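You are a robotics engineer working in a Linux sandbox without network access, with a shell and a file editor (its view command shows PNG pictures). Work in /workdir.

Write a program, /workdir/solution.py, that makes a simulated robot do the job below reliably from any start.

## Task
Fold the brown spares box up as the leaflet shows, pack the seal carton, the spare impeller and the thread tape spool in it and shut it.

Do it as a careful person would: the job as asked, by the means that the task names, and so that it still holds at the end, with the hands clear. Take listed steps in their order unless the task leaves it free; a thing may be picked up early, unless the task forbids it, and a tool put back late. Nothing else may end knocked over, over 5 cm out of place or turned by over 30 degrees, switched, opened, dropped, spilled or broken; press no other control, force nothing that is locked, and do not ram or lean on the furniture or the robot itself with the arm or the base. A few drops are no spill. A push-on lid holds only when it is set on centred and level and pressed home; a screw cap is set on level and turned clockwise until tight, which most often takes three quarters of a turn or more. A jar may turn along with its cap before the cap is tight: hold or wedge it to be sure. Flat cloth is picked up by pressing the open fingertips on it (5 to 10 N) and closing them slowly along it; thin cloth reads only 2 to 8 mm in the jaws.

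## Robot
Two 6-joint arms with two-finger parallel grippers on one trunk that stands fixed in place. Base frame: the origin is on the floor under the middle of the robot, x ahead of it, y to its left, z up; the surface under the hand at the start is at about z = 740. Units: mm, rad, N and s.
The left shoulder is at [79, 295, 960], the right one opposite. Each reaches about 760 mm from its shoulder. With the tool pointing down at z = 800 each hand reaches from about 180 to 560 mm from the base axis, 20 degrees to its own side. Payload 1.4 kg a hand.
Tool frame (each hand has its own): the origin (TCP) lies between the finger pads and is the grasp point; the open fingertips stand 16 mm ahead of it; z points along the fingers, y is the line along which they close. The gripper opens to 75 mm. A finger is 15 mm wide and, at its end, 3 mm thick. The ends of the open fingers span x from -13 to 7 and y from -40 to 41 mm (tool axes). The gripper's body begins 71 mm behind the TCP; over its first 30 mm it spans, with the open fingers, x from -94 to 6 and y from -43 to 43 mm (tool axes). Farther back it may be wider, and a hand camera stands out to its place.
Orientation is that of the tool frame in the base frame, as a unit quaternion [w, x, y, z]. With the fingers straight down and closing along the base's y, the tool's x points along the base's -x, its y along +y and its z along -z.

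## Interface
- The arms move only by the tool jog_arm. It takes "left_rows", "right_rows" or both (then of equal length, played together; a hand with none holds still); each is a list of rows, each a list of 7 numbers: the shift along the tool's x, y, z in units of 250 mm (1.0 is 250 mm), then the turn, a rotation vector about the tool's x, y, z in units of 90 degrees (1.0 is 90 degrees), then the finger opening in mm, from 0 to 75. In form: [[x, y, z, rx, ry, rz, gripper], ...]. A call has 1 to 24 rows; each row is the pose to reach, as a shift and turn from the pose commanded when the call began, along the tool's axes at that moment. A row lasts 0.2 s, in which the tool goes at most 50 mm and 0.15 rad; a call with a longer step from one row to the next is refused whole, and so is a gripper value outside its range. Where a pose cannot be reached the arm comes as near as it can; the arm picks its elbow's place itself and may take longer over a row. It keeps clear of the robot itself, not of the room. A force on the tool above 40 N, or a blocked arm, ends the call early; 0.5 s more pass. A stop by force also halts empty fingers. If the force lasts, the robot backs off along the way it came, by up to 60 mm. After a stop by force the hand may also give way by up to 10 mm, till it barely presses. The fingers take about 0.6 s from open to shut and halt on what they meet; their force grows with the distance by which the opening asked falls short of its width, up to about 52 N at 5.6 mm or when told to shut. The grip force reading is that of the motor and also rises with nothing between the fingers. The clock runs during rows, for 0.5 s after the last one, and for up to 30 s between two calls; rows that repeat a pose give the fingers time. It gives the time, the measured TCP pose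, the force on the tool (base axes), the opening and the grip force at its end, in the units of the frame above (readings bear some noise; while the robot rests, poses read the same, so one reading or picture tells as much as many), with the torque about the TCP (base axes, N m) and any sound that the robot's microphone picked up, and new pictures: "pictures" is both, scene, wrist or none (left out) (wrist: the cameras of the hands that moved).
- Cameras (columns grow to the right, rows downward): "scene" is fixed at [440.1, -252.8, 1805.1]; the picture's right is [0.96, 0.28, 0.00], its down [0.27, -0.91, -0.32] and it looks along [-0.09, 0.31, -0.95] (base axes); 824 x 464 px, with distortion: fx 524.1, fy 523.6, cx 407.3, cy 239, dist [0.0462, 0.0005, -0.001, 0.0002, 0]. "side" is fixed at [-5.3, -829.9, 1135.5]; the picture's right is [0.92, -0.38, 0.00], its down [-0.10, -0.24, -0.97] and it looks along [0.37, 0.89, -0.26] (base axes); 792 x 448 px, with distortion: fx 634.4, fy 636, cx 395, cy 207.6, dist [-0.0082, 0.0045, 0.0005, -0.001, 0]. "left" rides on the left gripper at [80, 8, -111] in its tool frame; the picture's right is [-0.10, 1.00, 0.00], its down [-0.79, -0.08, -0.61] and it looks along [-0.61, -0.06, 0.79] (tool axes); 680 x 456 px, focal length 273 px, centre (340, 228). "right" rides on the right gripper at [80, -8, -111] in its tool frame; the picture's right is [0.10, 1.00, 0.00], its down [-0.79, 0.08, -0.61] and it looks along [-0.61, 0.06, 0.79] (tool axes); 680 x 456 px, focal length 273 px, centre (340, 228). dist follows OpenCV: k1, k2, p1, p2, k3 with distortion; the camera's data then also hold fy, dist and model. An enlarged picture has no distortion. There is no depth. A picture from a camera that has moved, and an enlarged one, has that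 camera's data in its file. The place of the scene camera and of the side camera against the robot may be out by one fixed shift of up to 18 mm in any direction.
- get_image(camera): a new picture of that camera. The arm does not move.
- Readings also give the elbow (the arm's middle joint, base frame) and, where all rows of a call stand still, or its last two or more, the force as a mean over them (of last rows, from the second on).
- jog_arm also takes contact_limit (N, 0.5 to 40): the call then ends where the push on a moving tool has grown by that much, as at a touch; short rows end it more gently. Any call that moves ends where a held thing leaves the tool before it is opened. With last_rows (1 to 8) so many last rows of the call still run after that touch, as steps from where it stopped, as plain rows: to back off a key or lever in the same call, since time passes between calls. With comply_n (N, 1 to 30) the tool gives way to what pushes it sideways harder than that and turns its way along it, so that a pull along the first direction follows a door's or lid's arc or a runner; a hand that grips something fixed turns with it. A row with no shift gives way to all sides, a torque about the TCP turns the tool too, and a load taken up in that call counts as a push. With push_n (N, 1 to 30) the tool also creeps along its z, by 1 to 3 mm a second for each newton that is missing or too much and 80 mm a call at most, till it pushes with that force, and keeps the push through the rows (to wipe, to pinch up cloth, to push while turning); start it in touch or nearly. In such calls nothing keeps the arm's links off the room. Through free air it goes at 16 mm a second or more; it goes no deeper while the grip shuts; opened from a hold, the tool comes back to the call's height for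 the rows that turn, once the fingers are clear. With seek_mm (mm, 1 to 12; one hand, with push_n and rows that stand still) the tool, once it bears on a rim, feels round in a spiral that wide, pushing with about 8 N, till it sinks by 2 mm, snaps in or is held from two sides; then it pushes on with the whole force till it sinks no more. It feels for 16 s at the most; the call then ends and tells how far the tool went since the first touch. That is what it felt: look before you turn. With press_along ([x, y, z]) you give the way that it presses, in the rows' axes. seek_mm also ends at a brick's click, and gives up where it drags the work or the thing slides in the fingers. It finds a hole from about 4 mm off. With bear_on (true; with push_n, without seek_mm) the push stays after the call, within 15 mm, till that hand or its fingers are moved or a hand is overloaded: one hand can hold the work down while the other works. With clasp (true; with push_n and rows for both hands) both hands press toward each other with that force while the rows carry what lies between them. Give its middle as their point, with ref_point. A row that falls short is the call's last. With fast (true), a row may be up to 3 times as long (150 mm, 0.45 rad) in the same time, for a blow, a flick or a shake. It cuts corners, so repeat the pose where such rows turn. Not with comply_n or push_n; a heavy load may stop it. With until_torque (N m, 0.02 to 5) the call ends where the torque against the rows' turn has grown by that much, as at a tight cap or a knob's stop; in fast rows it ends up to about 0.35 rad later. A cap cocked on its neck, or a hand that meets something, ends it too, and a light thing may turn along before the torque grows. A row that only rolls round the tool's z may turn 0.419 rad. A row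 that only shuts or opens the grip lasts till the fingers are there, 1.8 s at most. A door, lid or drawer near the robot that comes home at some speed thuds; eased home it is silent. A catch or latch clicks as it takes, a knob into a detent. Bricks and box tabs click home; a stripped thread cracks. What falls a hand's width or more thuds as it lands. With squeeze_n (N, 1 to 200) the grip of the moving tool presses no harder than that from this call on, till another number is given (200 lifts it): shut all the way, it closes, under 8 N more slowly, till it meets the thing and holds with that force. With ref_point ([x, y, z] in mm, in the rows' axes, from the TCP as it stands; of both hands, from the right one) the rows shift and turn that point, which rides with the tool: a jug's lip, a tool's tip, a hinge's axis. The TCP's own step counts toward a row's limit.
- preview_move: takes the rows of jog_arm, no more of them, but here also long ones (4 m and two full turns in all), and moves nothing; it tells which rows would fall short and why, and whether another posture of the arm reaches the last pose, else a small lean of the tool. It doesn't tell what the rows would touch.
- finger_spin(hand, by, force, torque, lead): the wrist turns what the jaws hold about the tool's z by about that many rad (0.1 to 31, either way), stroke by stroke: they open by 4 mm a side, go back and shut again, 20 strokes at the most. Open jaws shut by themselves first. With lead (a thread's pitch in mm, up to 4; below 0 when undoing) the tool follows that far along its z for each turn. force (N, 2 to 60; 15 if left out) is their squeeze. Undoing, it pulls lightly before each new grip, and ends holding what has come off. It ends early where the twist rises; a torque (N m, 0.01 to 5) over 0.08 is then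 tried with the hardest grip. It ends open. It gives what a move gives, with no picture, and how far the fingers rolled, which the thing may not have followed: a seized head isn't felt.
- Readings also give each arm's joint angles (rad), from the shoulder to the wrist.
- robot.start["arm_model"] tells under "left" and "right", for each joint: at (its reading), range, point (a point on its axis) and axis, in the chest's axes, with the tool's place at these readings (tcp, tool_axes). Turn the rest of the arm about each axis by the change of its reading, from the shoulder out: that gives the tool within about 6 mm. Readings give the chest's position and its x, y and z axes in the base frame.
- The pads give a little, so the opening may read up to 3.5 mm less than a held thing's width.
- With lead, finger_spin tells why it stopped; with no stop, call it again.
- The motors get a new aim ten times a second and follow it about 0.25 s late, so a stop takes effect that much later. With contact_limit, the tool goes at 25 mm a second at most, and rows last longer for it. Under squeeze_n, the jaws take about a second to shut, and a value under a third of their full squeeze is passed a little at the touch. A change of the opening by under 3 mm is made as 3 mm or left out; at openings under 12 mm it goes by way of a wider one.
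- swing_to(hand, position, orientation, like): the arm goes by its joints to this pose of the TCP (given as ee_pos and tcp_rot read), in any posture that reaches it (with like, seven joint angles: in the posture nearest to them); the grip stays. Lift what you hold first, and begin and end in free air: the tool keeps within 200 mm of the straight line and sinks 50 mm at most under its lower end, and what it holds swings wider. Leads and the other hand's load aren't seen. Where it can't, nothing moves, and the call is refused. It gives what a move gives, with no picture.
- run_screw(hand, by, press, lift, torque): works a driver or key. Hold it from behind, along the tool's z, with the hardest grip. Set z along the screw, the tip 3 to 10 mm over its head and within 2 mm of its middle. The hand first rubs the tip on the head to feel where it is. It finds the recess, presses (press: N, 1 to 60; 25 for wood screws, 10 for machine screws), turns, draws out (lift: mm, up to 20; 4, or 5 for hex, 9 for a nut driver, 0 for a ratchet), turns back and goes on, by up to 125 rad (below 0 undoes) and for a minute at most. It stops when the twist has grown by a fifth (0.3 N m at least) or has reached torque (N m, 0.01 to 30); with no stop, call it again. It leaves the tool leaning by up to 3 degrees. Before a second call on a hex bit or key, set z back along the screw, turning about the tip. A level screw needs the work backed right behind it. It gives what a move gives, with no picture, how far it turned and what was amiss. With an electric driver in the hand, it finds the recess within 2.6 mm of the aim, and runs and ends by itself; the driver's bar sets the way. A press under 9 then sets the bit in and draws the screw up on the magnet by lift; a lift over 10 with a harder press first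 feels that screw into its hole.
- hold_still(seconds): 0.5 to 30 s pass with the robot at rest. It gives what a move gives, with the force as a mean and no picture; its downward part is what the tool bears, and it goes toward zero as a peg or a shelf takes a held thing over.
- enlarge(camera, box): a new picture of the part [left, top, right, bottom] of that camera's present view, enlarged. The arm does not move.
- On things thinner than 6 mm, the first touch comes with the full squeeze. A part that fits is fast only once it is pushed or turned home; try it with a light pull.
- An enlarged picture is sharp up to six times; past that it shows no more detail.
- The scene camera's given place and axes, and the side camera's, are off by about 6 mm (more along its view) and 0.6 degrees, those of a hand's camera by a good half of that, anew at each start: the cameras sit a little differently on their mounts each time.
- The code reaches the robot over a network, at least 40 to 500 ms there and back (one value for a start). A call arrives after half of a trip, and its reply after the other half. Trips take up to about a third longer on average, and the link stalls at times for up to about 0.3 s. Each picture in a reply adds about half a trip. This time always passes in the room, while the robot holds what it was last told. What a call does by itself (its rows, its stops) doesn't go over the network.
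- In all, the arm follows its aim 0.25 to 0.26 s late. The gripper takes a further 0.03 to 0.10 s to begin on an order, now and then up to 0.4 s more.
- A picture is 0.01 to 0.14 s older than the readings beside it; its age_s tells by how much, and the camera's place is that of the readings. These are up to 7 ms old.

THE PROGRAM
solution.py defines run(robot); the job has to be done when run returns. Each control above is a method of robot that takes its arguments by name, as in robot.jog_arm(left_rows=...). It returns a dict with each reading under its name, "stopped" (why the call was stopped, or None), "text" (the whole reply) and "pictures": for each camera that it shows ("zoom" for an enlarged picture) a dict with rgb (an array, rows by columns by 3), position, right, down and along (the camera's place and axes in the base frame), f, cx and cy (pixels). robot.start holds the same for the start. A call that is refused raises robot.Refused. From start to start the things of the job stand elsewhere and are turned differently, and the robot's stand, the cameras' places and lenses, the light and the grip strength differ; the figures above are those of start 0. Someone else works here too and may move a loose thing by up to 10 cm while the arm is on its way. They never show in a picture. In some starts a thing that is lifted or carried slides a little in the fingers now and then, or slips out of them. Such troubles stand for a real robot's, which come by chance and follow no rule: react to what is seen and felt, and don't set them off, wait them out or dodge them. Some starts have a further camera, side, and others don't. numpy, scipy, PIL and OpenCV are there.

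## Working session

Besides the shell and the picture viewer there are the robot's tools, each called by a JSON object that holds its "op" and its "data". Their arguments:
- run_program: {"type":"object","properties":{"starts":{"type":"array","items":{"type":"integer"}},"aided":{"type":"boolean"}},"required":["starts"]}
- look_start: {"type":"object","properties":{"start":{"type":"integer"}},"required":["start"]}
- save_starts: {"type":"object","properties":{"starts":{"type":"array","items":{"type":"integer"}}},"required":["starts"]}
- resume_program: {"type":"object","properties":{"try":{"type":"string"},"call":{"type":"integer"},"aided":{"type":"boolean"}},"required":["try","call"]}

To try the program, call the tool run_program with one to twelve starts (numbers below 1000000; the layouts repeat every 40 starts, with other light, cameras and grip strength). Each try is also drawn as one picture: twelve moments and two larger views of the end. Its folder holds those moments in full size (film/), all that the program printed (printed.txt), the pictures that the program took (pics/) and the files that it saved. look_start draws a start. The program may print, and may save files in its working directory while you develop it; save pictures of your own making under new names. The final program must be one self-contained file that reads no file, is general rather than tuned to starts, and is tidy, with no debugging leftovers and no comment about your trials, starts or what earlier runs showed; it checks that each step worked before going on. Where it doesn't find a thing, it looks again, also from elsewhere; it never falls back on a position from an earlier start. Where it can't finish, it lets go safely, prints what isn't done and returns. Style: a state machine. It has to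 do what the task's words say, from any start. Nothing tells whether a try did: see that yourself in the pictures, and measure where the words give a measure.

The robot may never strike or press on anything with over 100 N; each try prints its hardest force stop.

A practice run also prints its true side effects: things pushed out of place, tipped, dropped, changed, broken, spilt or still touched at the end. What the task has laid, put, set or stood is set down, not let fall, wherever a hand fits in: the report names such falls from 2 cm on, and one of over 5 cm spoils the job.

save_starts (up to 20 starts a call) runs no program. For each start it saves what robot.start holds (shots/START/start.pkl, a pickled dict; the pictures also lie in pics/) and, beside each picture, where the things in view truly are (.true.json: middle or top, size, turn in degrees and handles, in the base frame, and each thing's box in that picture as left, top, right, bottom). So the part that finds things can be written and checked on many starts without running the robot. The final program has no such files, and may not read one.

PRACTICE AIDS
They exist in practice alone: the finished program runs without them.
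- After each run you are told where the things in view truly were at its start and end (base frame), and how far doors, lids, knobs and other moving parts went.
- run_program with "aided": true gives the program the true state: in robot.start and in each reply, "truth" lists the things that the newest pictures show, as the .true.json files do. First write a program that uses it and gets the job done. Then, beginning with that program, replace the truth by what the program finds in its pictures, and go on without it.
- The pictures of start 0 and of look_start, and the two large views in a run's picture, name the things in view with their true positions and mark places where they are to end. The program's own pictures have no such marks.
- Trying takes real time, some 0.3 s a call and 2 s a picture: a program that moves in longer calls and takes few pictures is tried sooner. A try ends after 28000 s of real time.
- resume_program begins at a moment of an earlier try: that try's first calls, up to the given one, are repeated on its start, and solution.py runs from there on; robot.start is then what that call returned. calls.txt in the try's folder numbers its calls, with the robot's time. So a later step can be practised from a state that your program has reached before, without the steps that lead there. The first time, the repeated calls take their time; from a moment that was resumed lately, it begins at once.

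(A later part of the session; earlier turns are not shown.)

```bash
cd /workdir && cat sv.py
```

```text
from itertools import islice
from core import *

# ---------------------------------------------------------------- the bench, the leaflet and the parts

BENCH_SIZE = 620, 1192
GROUND = np.stack(np.meshgrid(np.arange(40, 800, 4.), np.arange(-800, 960, 4.), BENCH, indexing='ij'), -1)[:, :, 0]
LEAFLET = np.array([(x, 192 * t, 265 * t) for x in range(-210, 211, 14) for t in np.linspace(0, 1, 24)])


def bench_colour(view, belief, points):
    """Redness, blueness and brightness of the bench, from points most of which lie on its free top."""
    u, v = np.clip(view.pixels(points, *belief.camera(view)), 0, np.array(view.red.shape[::-1]) - 1).astype(int).T
    colours = np.c_[view.red[v, u], view.blue[v, u], view.light[v, u]][(view.hidden[v, u] == 0) & (view.card[v, u] < 0)]
    greenest = np.argsort(colours[:, 0] + colours[:, 1])
    return np.median(colours[greenest[:len(greenest) // 2 + 1]], 0)


def bench_evidence(view, belief, colour):
    """For each point of GROUND: 1 where a picture shows the bench, -1 where it shows something else, 0 where it tells nothing."""
    alike = (np.hypot(view.red - colour[0], view.blue - colour[1]) < .065) & (abs(view.light - colour[2]) < .6)
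    evidence = np.where((view.card > 0) | (view.hidden > 0) & (view.hidden != view.BY_SHELF), 0, 2. * alike - 1)
    return map_coordinates(evidence, view.pixels(GROUND, *belief.camera(view)).transpose(2, 0, 1)[::-1], order=0)


def find_bench(evidence, from_hand):
    """The least and the greatest x and y of the bench's free top; where its ends are in doubt, the nearer ones."""
    xs, ys = GROUND[:, 0, 0], GROUND[0, :, 1]
    front = np.argmax(np.cumsum(evidence[xs < 450][::-1, abs(ys - 50) < 400].mean(1))[::-1])
    rim = -2 * np.ones(10)
    strips = sum(np.minimum(each[front + 8:front + 110].mean(0), .1) for each in (evidence, from_hand))
    fit = np.convolve(strips, np.r_[rim, np.ones(BENCH_SIZE[1] // 4), rim], 'valid')
    ends = ys[np.flatnonzero(fit > fit.max() - 1.5) + len(rim)]
    return np.array([(xs[front], ends.max()), np.add((xs[front], ends.min()), BENCH_SIZE)])


def find_leaflet(view, belief, colour):
    """Points on the leaflet, which leans back from its foot."""
    evidence = np.clip((view.light - colour[2] + 3 * (view.red - colour[0]) - .27) / .1, -1, 1) * (view.card < 0)
    rim = [(x, 192 * t, 265 * t) for x in (-232, 232) for t in np.linspace(0, 1, 12)]
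    rim += [(x, -20, 0) for x in range(-210, 211, 14)]
    place = view.match(evidence, LEAFLET[::7], rim, np.array([640, 150, -np.pi / 2]), (200, 360, rad(48)), (20, 5), *belief.camera(view))
    return LEAFLET @ turn(Z, place[2]).T + [*place[:2], BENCH]


def circle(radius, height, count=20):
    return [(radius * np.cos(a), radius * np.sin(a), height) for a in np.arange(count) * 2 * np.pi / count]


class Part:
    """A thing to be packed. The jaws close along its y; its place is its x, y and yaw."""

    name, corners, slot, is_round = '', None, None, True

    def __init__(self):
        self.place = None
        self.spot = None        # its place in the box frame, once it is packed
        self.aside = None       # where it was laid out of the way
        self.missed = []        # places at which a hand looked for it in vain
        self.corners = np.array(self.corners, float)
        self.width, self.height = np.ptp(self.corners[:, 1:], axis=0)
        footprint = fill(outline_of(self.corners)[:, :2], 6)
        self.body = np.vstack([np.insert(footprint, 2, z, axis=1) for z in np.linspace(0, self.height, 4)])

    def coloured(self, view):
        """Where a picture has this part's colours."""
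        raise NotImplementedError

    def glares(self, view):
        """Where a picture may show this part with a lamp's glare on it."""
        return False

    def directions(self):
        """Those toward which the hand's camera may point while it holds the part to pack it."""
        return range(0, 360, 15 if self.is_round else 180)

    def in_the_way(self):
        """Whether it is packed where a wing or the flap has to come down."""
        outline = self.corners[:, :2] @ turn(Z, self.spot[2])[:2, :2].T + self.spot[:2]
        return abs(outline[:, 0]).max() > 77.5 or outline[:, 1].min() < -52

    def catch(self, outward):
        """How far out from its middle lies the edge of its top over which a fingertip can draw it back."""
        top = self.corners[self.corners[:, 2] == self.height]
        return (top @ turn(Z, self.place[2]).T @ outward).max()

    def points(self, place, shape=None):
        floor = BENCH + CARD * (self.spot is not None)
        return (self.body if shape is None else shape) @ turn(Z, place[2]).T + [*place[:2], floor]

    def outline(self, view, camera, place):
        return cv2.convexHull(view.pixels(self.points(place, self.corners), *camera).clip(-3e3, 3e3).astype('f4'))[:, 0]

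    def share_shown(self, view, camera, mask):
        """How much of the part shows in its colours where it is expected."""
        outline = self.outline(view, camera, self.place).round().astype('i4')
        inside = cv2.fillConvexPoly(np.zeros_like(view.hidden), outline, 1) > 0
        return (mask & inside).sum() / (inside.sum() + 50)

    def lies_near(self, place, distance):
        return self.place is not None and place is not None and np.linalg.norm(place[:2] - self.place[:2]) < distance

    def may_lie_at(self, place, view, bounds):
        """Whether a patch of the part's colour at this place deserves belief; the floor may look the same."""
        misleading = view.camera not in HANDS and any(np.linalg.norm(place[:2] - missed[:2]) < 25 for missed in self.missed)
        on_bench = (place[:2] > bounds[0] + (-20, 10)).all() and (place[:2] < bounds[1] + 20).all()
        return on_bench and not misleading and (self.place is None or self.lies_near(place, 150))

    def find(self, view, camera, bounds, mask, screened):
        """The part's place in a picture, or None."""
        against = np.where(screened, 0, np.where((view.card > 0) | self.glares(view), .3, 1)).astype('f4')
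        patches = cv2.morphologyEx(mask.astype('u1'), cv2.MORPH_CLOSE, np.ones((3, 3)))
        _, labels, stats, middles = cv2.connectedComponentsWithStats(patches)
        best = .55, None
        for label in 1 + np.flatnonzero(stats[1:, 4] > 40):
            place = np.array([*view.on_plane(middles[label], BENCH + self.height / 2, *camera)[:2], 0])
            if self.may_lie_at(place, view, bounds):
                score, place = self.fit(view, camera, (mask & (labels == label)) - against, place)
                best = max(best, (score + .3 * (score > .55 and self.lies_near(place, 25)), place), key=lambda entry: entry[0])
        return best[1]

    def fit(self, view, camera, evidence, place):
        """Lays the part's outline over a patch of its colour; gives how well they agree, and the place."""
        hull = self.outline(view, camera, place)
        size = np.ptp(hull, axis=0).max()
        if not (.25 < (evidence > 0).sum() / (cv2.contourArea(hull) + 1) < 1.6 and size < 300):
            return 0, place
        scale, corner = 60 / size, hull.mean(0) - size
        patch = cv2.warpAffine(evidence, np.c_[scale * np.eye(2), -scale * corner], (120, 120))

        def inside(place):
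            corners = np.round((self.outline(view, camera, place) - corner) * scale * 16).astype('i4')
            return cv2.fillConvexPoly(np.zeros((120, 120), 'u1'), corners, 1, shift=4) > 0

        def best_of(places):
            return max(places, key=lambda place: patch[inside(place)].sum())

        moves = np.eye(3)[:2] if self.is_round else np.diag([1, 1, .04])
        for step in (6, 4, 3, 2, 2, 1, 1, .5, .5):
            if step > 2 and not self.is_round:
                place = best_of([place + yaw * Z for yaw in rad(np.arange(-90, 90, 10))])
            for move in moves:
                place = best_of([place + k * step * move for k in (0, -1, 1, -2, 2)])
        covered = inside(place)
        hits, spilt = patch[covered].clip(0).sum(), patch[~covered].clip(0).sum()
        misses = -patch[covered].clip(None, 0).sum()
        return hits / (hits + misses + spilt + 1) * (hits > .4 * covered.sum()), place


class Carton(Part):
    name, slot, is_round = 'seal carton', (-53, -12), False
    corners = list(product((-20, 20), (-27.5, 27.5), (0, 24)))

    def coloured(self, view):
        return (view.blue > .12) & (view.blue - view.red > .24)

    def glares(self, view):
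        return (view.blue - view.red > .1) | (view.light > 5.4)


class Impeller(Part):
    name, slot = 'spare impeller', (-5, 29)
    corners = circle(26, 0) + circle(25, 11) + circle(7, 22)

    def coloured(self, view):
        return view.red > .42


class Spool(Part):
    name, slot = 'thread tape spool', (44, -16)
    corners = circle(27, 0) + circle(27, 18)

    def catch(self, outward):
        return -10      # the near edge of its hole

    def coloured(self, view):
        around = cv2.morphologyEx(view.light, cv2.MORPH_OPEN, np.ones((21, 21) if view.camera == 'scene' else (71, 71)))
        bright = view.light > np.maximum(around + .33, np.median(view.light[view.hidden == 0]) + .27)
        return bright & (abs(view.red - view.blue) < .27) | (view.red < -.33) & (view.blue < -.17)


class Scout:
    """Finds the bench and what is on it."""

    def __init__(self, rig):
        self.rig, self.belief = rig, rig.belief
        self.bench, self.parts = None, [Impeller(), Carton(), Spool()]

    def survey(self):
        for hand in HANDS:
            self.rig.park(hand)
        self.belief.forget()
        view = self.rig.overview()
        self.belief.x[Belief.BOX] = 440, 100, 0
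        if not self.belief.find_box(view, (220, 360, np.pi), (20, 8, 3)):
            raise Trouble('the blank is not to be seen')
        self.map_bench(view)
        for hand in HANDS:      # the hands' cameras also tell how the scene camera is off
            any(self.belief.explain([glance]) > .8 for glance in self.box_views(hand))
            self.rig.park(hand)
        view = self.rig.overview()
        if not self.belief.see_box(view):
            raise Trouble('the cameras do not agree on where the blank is')
        self.map_bench(view)
        for part in self.parts:
            self.locate(part)

    def map_bench(self, view):
        ring = self.belief.box()[1] + np.vstack([circle(radius, 0, 120) for radius in (190, 240, 290)])
        colour = bench_colour(view, self.belief, ring)
        leaflet = self.rig.obstacles['leaflet'] = find_leaflet(view, self.belief, colour)
        view.hide(leaflet[::3], *self.belief.camera(view), 20)
        evidence, glance = bench_evidence(view, self.belief, colour), self.rig.glance('right')
        glance.hide(leaflet, *self.belief.camera(glance), 20)
        from_hand = bench_evidence(glance, self.belief, bench_colour(glance, self.belief, GROUND[evidence > 0]))
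        self.bench = find_bench(evidence, from_hand)
        self.seen = evidence, from_hand  # dev
        self.bench[1, 1] = max(self.bench[1, 1] - 30, self.rig.REST['left'][0][1] + 85)
        walls = shell([*self.bench[0] - 20, BENCH], [*self.bench[1] + 10, BENCH + 360], 14)
        self.rig.obstacles['walls'] = walls[(walls[:, :2] > self.bench[1] + 9).any(1)]
        self.spot_parts(view)

    def walls_in_front(self, view, camera):
        """Where a picture shows the outsides of the box's panels."""
        (R, t), walls = self.belief.box(), np.zeros_like(view.hidden)
        for name, (Rp, tp) in panel_poses(self.belief.angles()).items():
            if (camera[0] - t - R @ tp) @ R @ Rp[:, 2] < 0:
                corners = (np.insert(PANELS[name][3], 2, 0, axis=1) @ Rp.T + tp) @ R.T + t
                cv2.fillPoly(walls, [view.pixels(corners, *camera).clip(-3e3, 3e3).astype('i4')], 1)
        return walls > 0

    def masks(self, view, camera):
        """Where a picture has each part's colours, and where a part might be behind something."""
        view.hide(self.rig.obstacles['leaflet'], *camera, 20)
        masks = [part.coloured(view) & (view.hidden == 0) for part in self.parts]
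        return masks, np.any([*masks, view.hidden > 0, self.walls_in_front(view, camera)], 0)

    def sight(self, part, view, higher):
        """A part's place as seen by a camera that is higher than believed, or None."""
        place, axes = self.belief.camera(view)
        camera = place + higher * Z, axes
        masks, screened = self.masks(view, camera)
        return part.find(view, camera, self.bench, masks[self.parts.index(part)], screened)

    def spot_parts(self, view):
        """Notes the places of those parts that a picture shows, and gives these parts."""
        camera, (R, t), yaw, seen = self.belief.camera(view), self.belief.box(), self.belief.x[Belief.BOX][2], []
        masks, screened = self.masks(view, camera)
        for part, mask in zip(self.parts, masks):
            if part.spot is not None:
                part.place = np.array([*(R[:2, :2] @ part.spot[:2] + t[:2]), part.spot[2] + yaw])
                share = part.share_shown(view, camera, mask)
                if share > .12 and (share < .6 or view.camera not in HANDS):     # it is there, but does not show its exact place
                    seen.append(part)
                    continue
            place = part.find(view, camera, self.bench, mask, screened)
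            if place is None:
                continue
            if part.lies_near(place, 18) and view.camera not in HANDS and part.share_shown(view, camera, view.hidden > 0) > .1:
                place = part.place.copy()       # half hidden, but still there
            if part.place is not None:      # of the yaws that look alike, the nearest
                place[2] = part.place[2] + (not part.is_round) * ((place[2] - part.place[2] + np.pi / 2) % np.pi - np.pi / 2)
            spot = np.array([*(place[:2] - t[:2]) @ R[:2, :2], place[2] - yaw])
            inside = self.belief.angles()['F'] > 80 and (abs(spot[:2]) < (80, 60)).all()
            if inside or part.spot is None:     # a packed part is sought outside only once it has been missed in the box
                self.put_down(part, place, spot if inside else None)
                seen.append(part)
        return seen

    def put_down(self, part, place, spot=None):
        """Notes where a part lies: on the bench, in the box, or, with no place, nowhere that is known."""
        part.place, part.spot = place, spot
        self.rig.obstacles.pop(part.name, None)
        if place is not None and spot is None:
            self.rig.obstacles[part.name] = part.points(place)

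    def packed_beside(self, part):
        """The other parts in the box, as seen from above in its frame."""
        return [each.points(each.spot)[:, :2] for each in self.parts if each.spot is not None and each is not part]

    def viewpoints(self, hand, target):
        """Takes a hand to one pose after the other from which its camera sees a point of the bench."""
        chain = self.rig.arms[hand].chain
        self.rig.park(other(hand))
        for swerve, back, up in ((0, 60, 160), (40, 110, 150), (-40, 110, 150), (0, 220, 200), (0, 60, 230)):
            away = (chain.foot - target) * [1, 1, 0]
            back, away = max(back, np.linalg.norm(away) - 430), turn(Z, rad(swerve)) @ unit(away)
            tip, R = (target + back * away) * [1, 1, 0] + (BENCH + up) * Z, upright(away, np.clip((back - 130) / 8, 0, 20))
            q = self.rig.solve(hand, tip, R, .05)
            if q is not None and self.rig.clearance(hand, q, 75, self.rig.surroundings(hand)) > 30:
                with suppress(Trouble):
                    self.rig.travel(hand, tip, R, 75)
                    yield self.rig.glance(hand)

    def nearer_hand(self, point):
        return min(HANDS, key=lambda hand: np.linalg.norm(self.rig.arms[hand].chain.foot - point))

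    def box_views(self, hand):
        R, t = self.belief.box()
        return self.viewpoints(hand, t + 30 * R[:, 1])

    def look_round(self, outcomes):
        """Finds the box and the angles of its creases anew, from above and from both sides."""
        bent = {name: angle for name, angle in self.belief.angles().items() if abs(angle) > 8 or any(name in known for known in outcomes)}
        guesses, views = [{**bent, **outcome} for outcome in ({}, *outcomes)], [self.rig.overview()]
        self.belief.box_nudged()
        self.belief.explain(views, guesses)
        for hand in HANDS:
            views += islice(self.box_views(hand), 1)
        self.belief.box_nudged(2, 1)
        if self.belief.explain(views, guesses, 1) < .5:
            self.belief.doubt_calibration()
            raise Trouble('the box is not to be made out')

    def count_packed(self):
        """Looks into the open box; a part that is not to be seen there has to be searched for."""
        missing, middle = set(self.parts), self.belief.box()[1]
        for hand in (self.nearer_hand(middle), other(self.nearer_hand(middle))):
            views = self.viewpoints(hand, middle)
            while missing and (view := next(views, None)):
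                if self.belief.explain([view]):
                    missing -= set(self.spot_parts(view))
        missing -= set(self.spot_parts(self.rig.overview()))
        for part in missing:
            self.put_down(part, None)

    def locate(self, part):
        """Searches the bench and the box for a part whose place is not known."""
        if part.place is not None:
            return
        for hand in HANDS:
            self.rig.park(hand)
        if part in self.spot_parts(self.rig.overview()):
            return
        targets = [self.belief.box()[1]]
        targets += [np.array([*self.bench[0] + (x, y), BENCH]) for y in (160, 420, 700, 980) for x in (130, 380)]
        for count, target in product((1, 3), targets):
            if any(part in self.spot_parts(view) for view in islice(self.viewpoints(self.nearer_hand(target), target), count)):
                return
        raise Trouble(f'the {part.name} is not to be seen')
```

```bash
cd /workdir && cat last.py ends.py t344.py; ls -t *.png | head -5; ls -d */ | tail -30
```

```text
import sys,glob,cv2,numpy as np
ims=[]
for d in sorted(glob.glob(f'/workdir/runs/{sys.argv[1]}_start*'),key=lambda d:int(d.split('start')[-1])):
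    fs=sorted((f for f in glob.glob(d+'/pics/*.png') if 'left' in f or 'right' in f),key=lambda f:int(f.split('/')[-1].split('_')[0]))
    im=cv2.imread(fs[-1])[:340,100:580]; im=cv2.resize(im,(400,283),interpolation=cv2.INTER_AREA)
    cv2.putText(im,d.split('_')[-1]+' '+fs[-1].split('/')[-1][:-4],(5,18),0,.55,(0,255,255),2); ims.append(im)
ims+=[0*ims[0]]*(-len(ims)%4)
cv2.imwrite('/workdir/m.png',np.vstack([np.hstack(ims[i:i+4]) for i in range(0,len(ims),4)]))
import sys,glob,cv2,numpy as np
ims=[]
for d in sorted(glob.glob(f'/workdir/runs/{sys.argv[1]}_start*'),key=lambda d:int(d.split('start')[-1])):
    im=cv2.imread(d+'/film.png'); h,w=im.shape[:2]
    im=im[int(h*float(sys.argv[2])) if len(sys.argv)>2 else 0:]
    im=cv2.resize(im,(780,int(780*im.shape[0]/im.shape[1])),interpolation=cv2.INTER_AREA); cv2.putText(im,d.split('_')[-1],(5,im.shape[0]-8),0,.7,(0,255,255),2); ims.append(im)
H=max(i.shape[0] for i in ims); ims=[np.vstack([i,np.zeros((H-i.shape[0],780,3),'u1')]) for i in ims]
ims+=[0*ims[0]]*(len(ims)%2)
cv2.imwrite('/workdir/m.png',np.vstack([np.hstack(ims[i:i+2]) for i in range(0,len(ims),2)]))
from sv import *
import pickle,json,sys
np.set_printoptions(precision=1,suppress=True,linewidth=200)
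class F: pass
f=F(); f.start=pickle.load(open('shots/344/start.pkl','rb')); r=Rig(f); B=r.belief
B.x[B.BOX]=374,235,rad(-156); S=Scout(r)
ims=[]
for n in('008','021','023','034','098','107','152','160','176','183','204'):
    P=dict(f.start['pictures']['scene']); P['rgb']=cv2.imread(f'runs/124_start344/pics/{n}_scene.png')[...,::-1].copy()
    v=View(P,'scene'); cam=B.camera(v); v.hide_shelf(*cam)
    if n=='008':
        ring=B.box()[1]+np.vstack([circle(radius,0,120) for radius in (190,240,290)]); col=bench_colour(v,B,ring); r.obstacles['leaflet']=find_leaflet(v,B,col)
        ev=bench_evidence(v,B,col); S.bench=find_bench(ev,0*ev); print(S.bench)
    masks,scr=S.masks(v,cam); p=Spool(); m=masks[2]
    patches=cv2.morphologyEx(m.astype('u1'),cv2.MORPH_CLOSE,np.ones((3,3))); _,labels,stats,mid=cv2.connectedComponentsWithStats(patches)
    against=np.where(scr,0,np.where((v.card>0),.3,1)).astype('f4'); out=[]
    for l in 1+np.flatnonzero(stats[1:,4]>40):
        pl=np.array([*v.on_plane(mid[l],BENCH+9,*cam)[:2],0])
        if p.may_lie_at(pl,v,S.bench):
            s,pl=p.fit(v,cam,(m&(labels==l))-against,pl)
            if s>.3: out.append((round(float(s),2),pl[:2].round().tolist(),int(stats[l,4])))
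    print(n,out,'->',p.find(v,cam,S.bench,m,scr))
    if n in('008','023','204'):
        im=P['rgb'][...,::-1].copy(); im[m]=(255,0,255); ims.append(im)
cv2.imwrite('m.png',np.vstack(ims)); print(ims[0].shape)
m.png
m1.png
m116b.png
m116a.png
__pycache__/
pics/
runs/
shots/
start0/
state/
```

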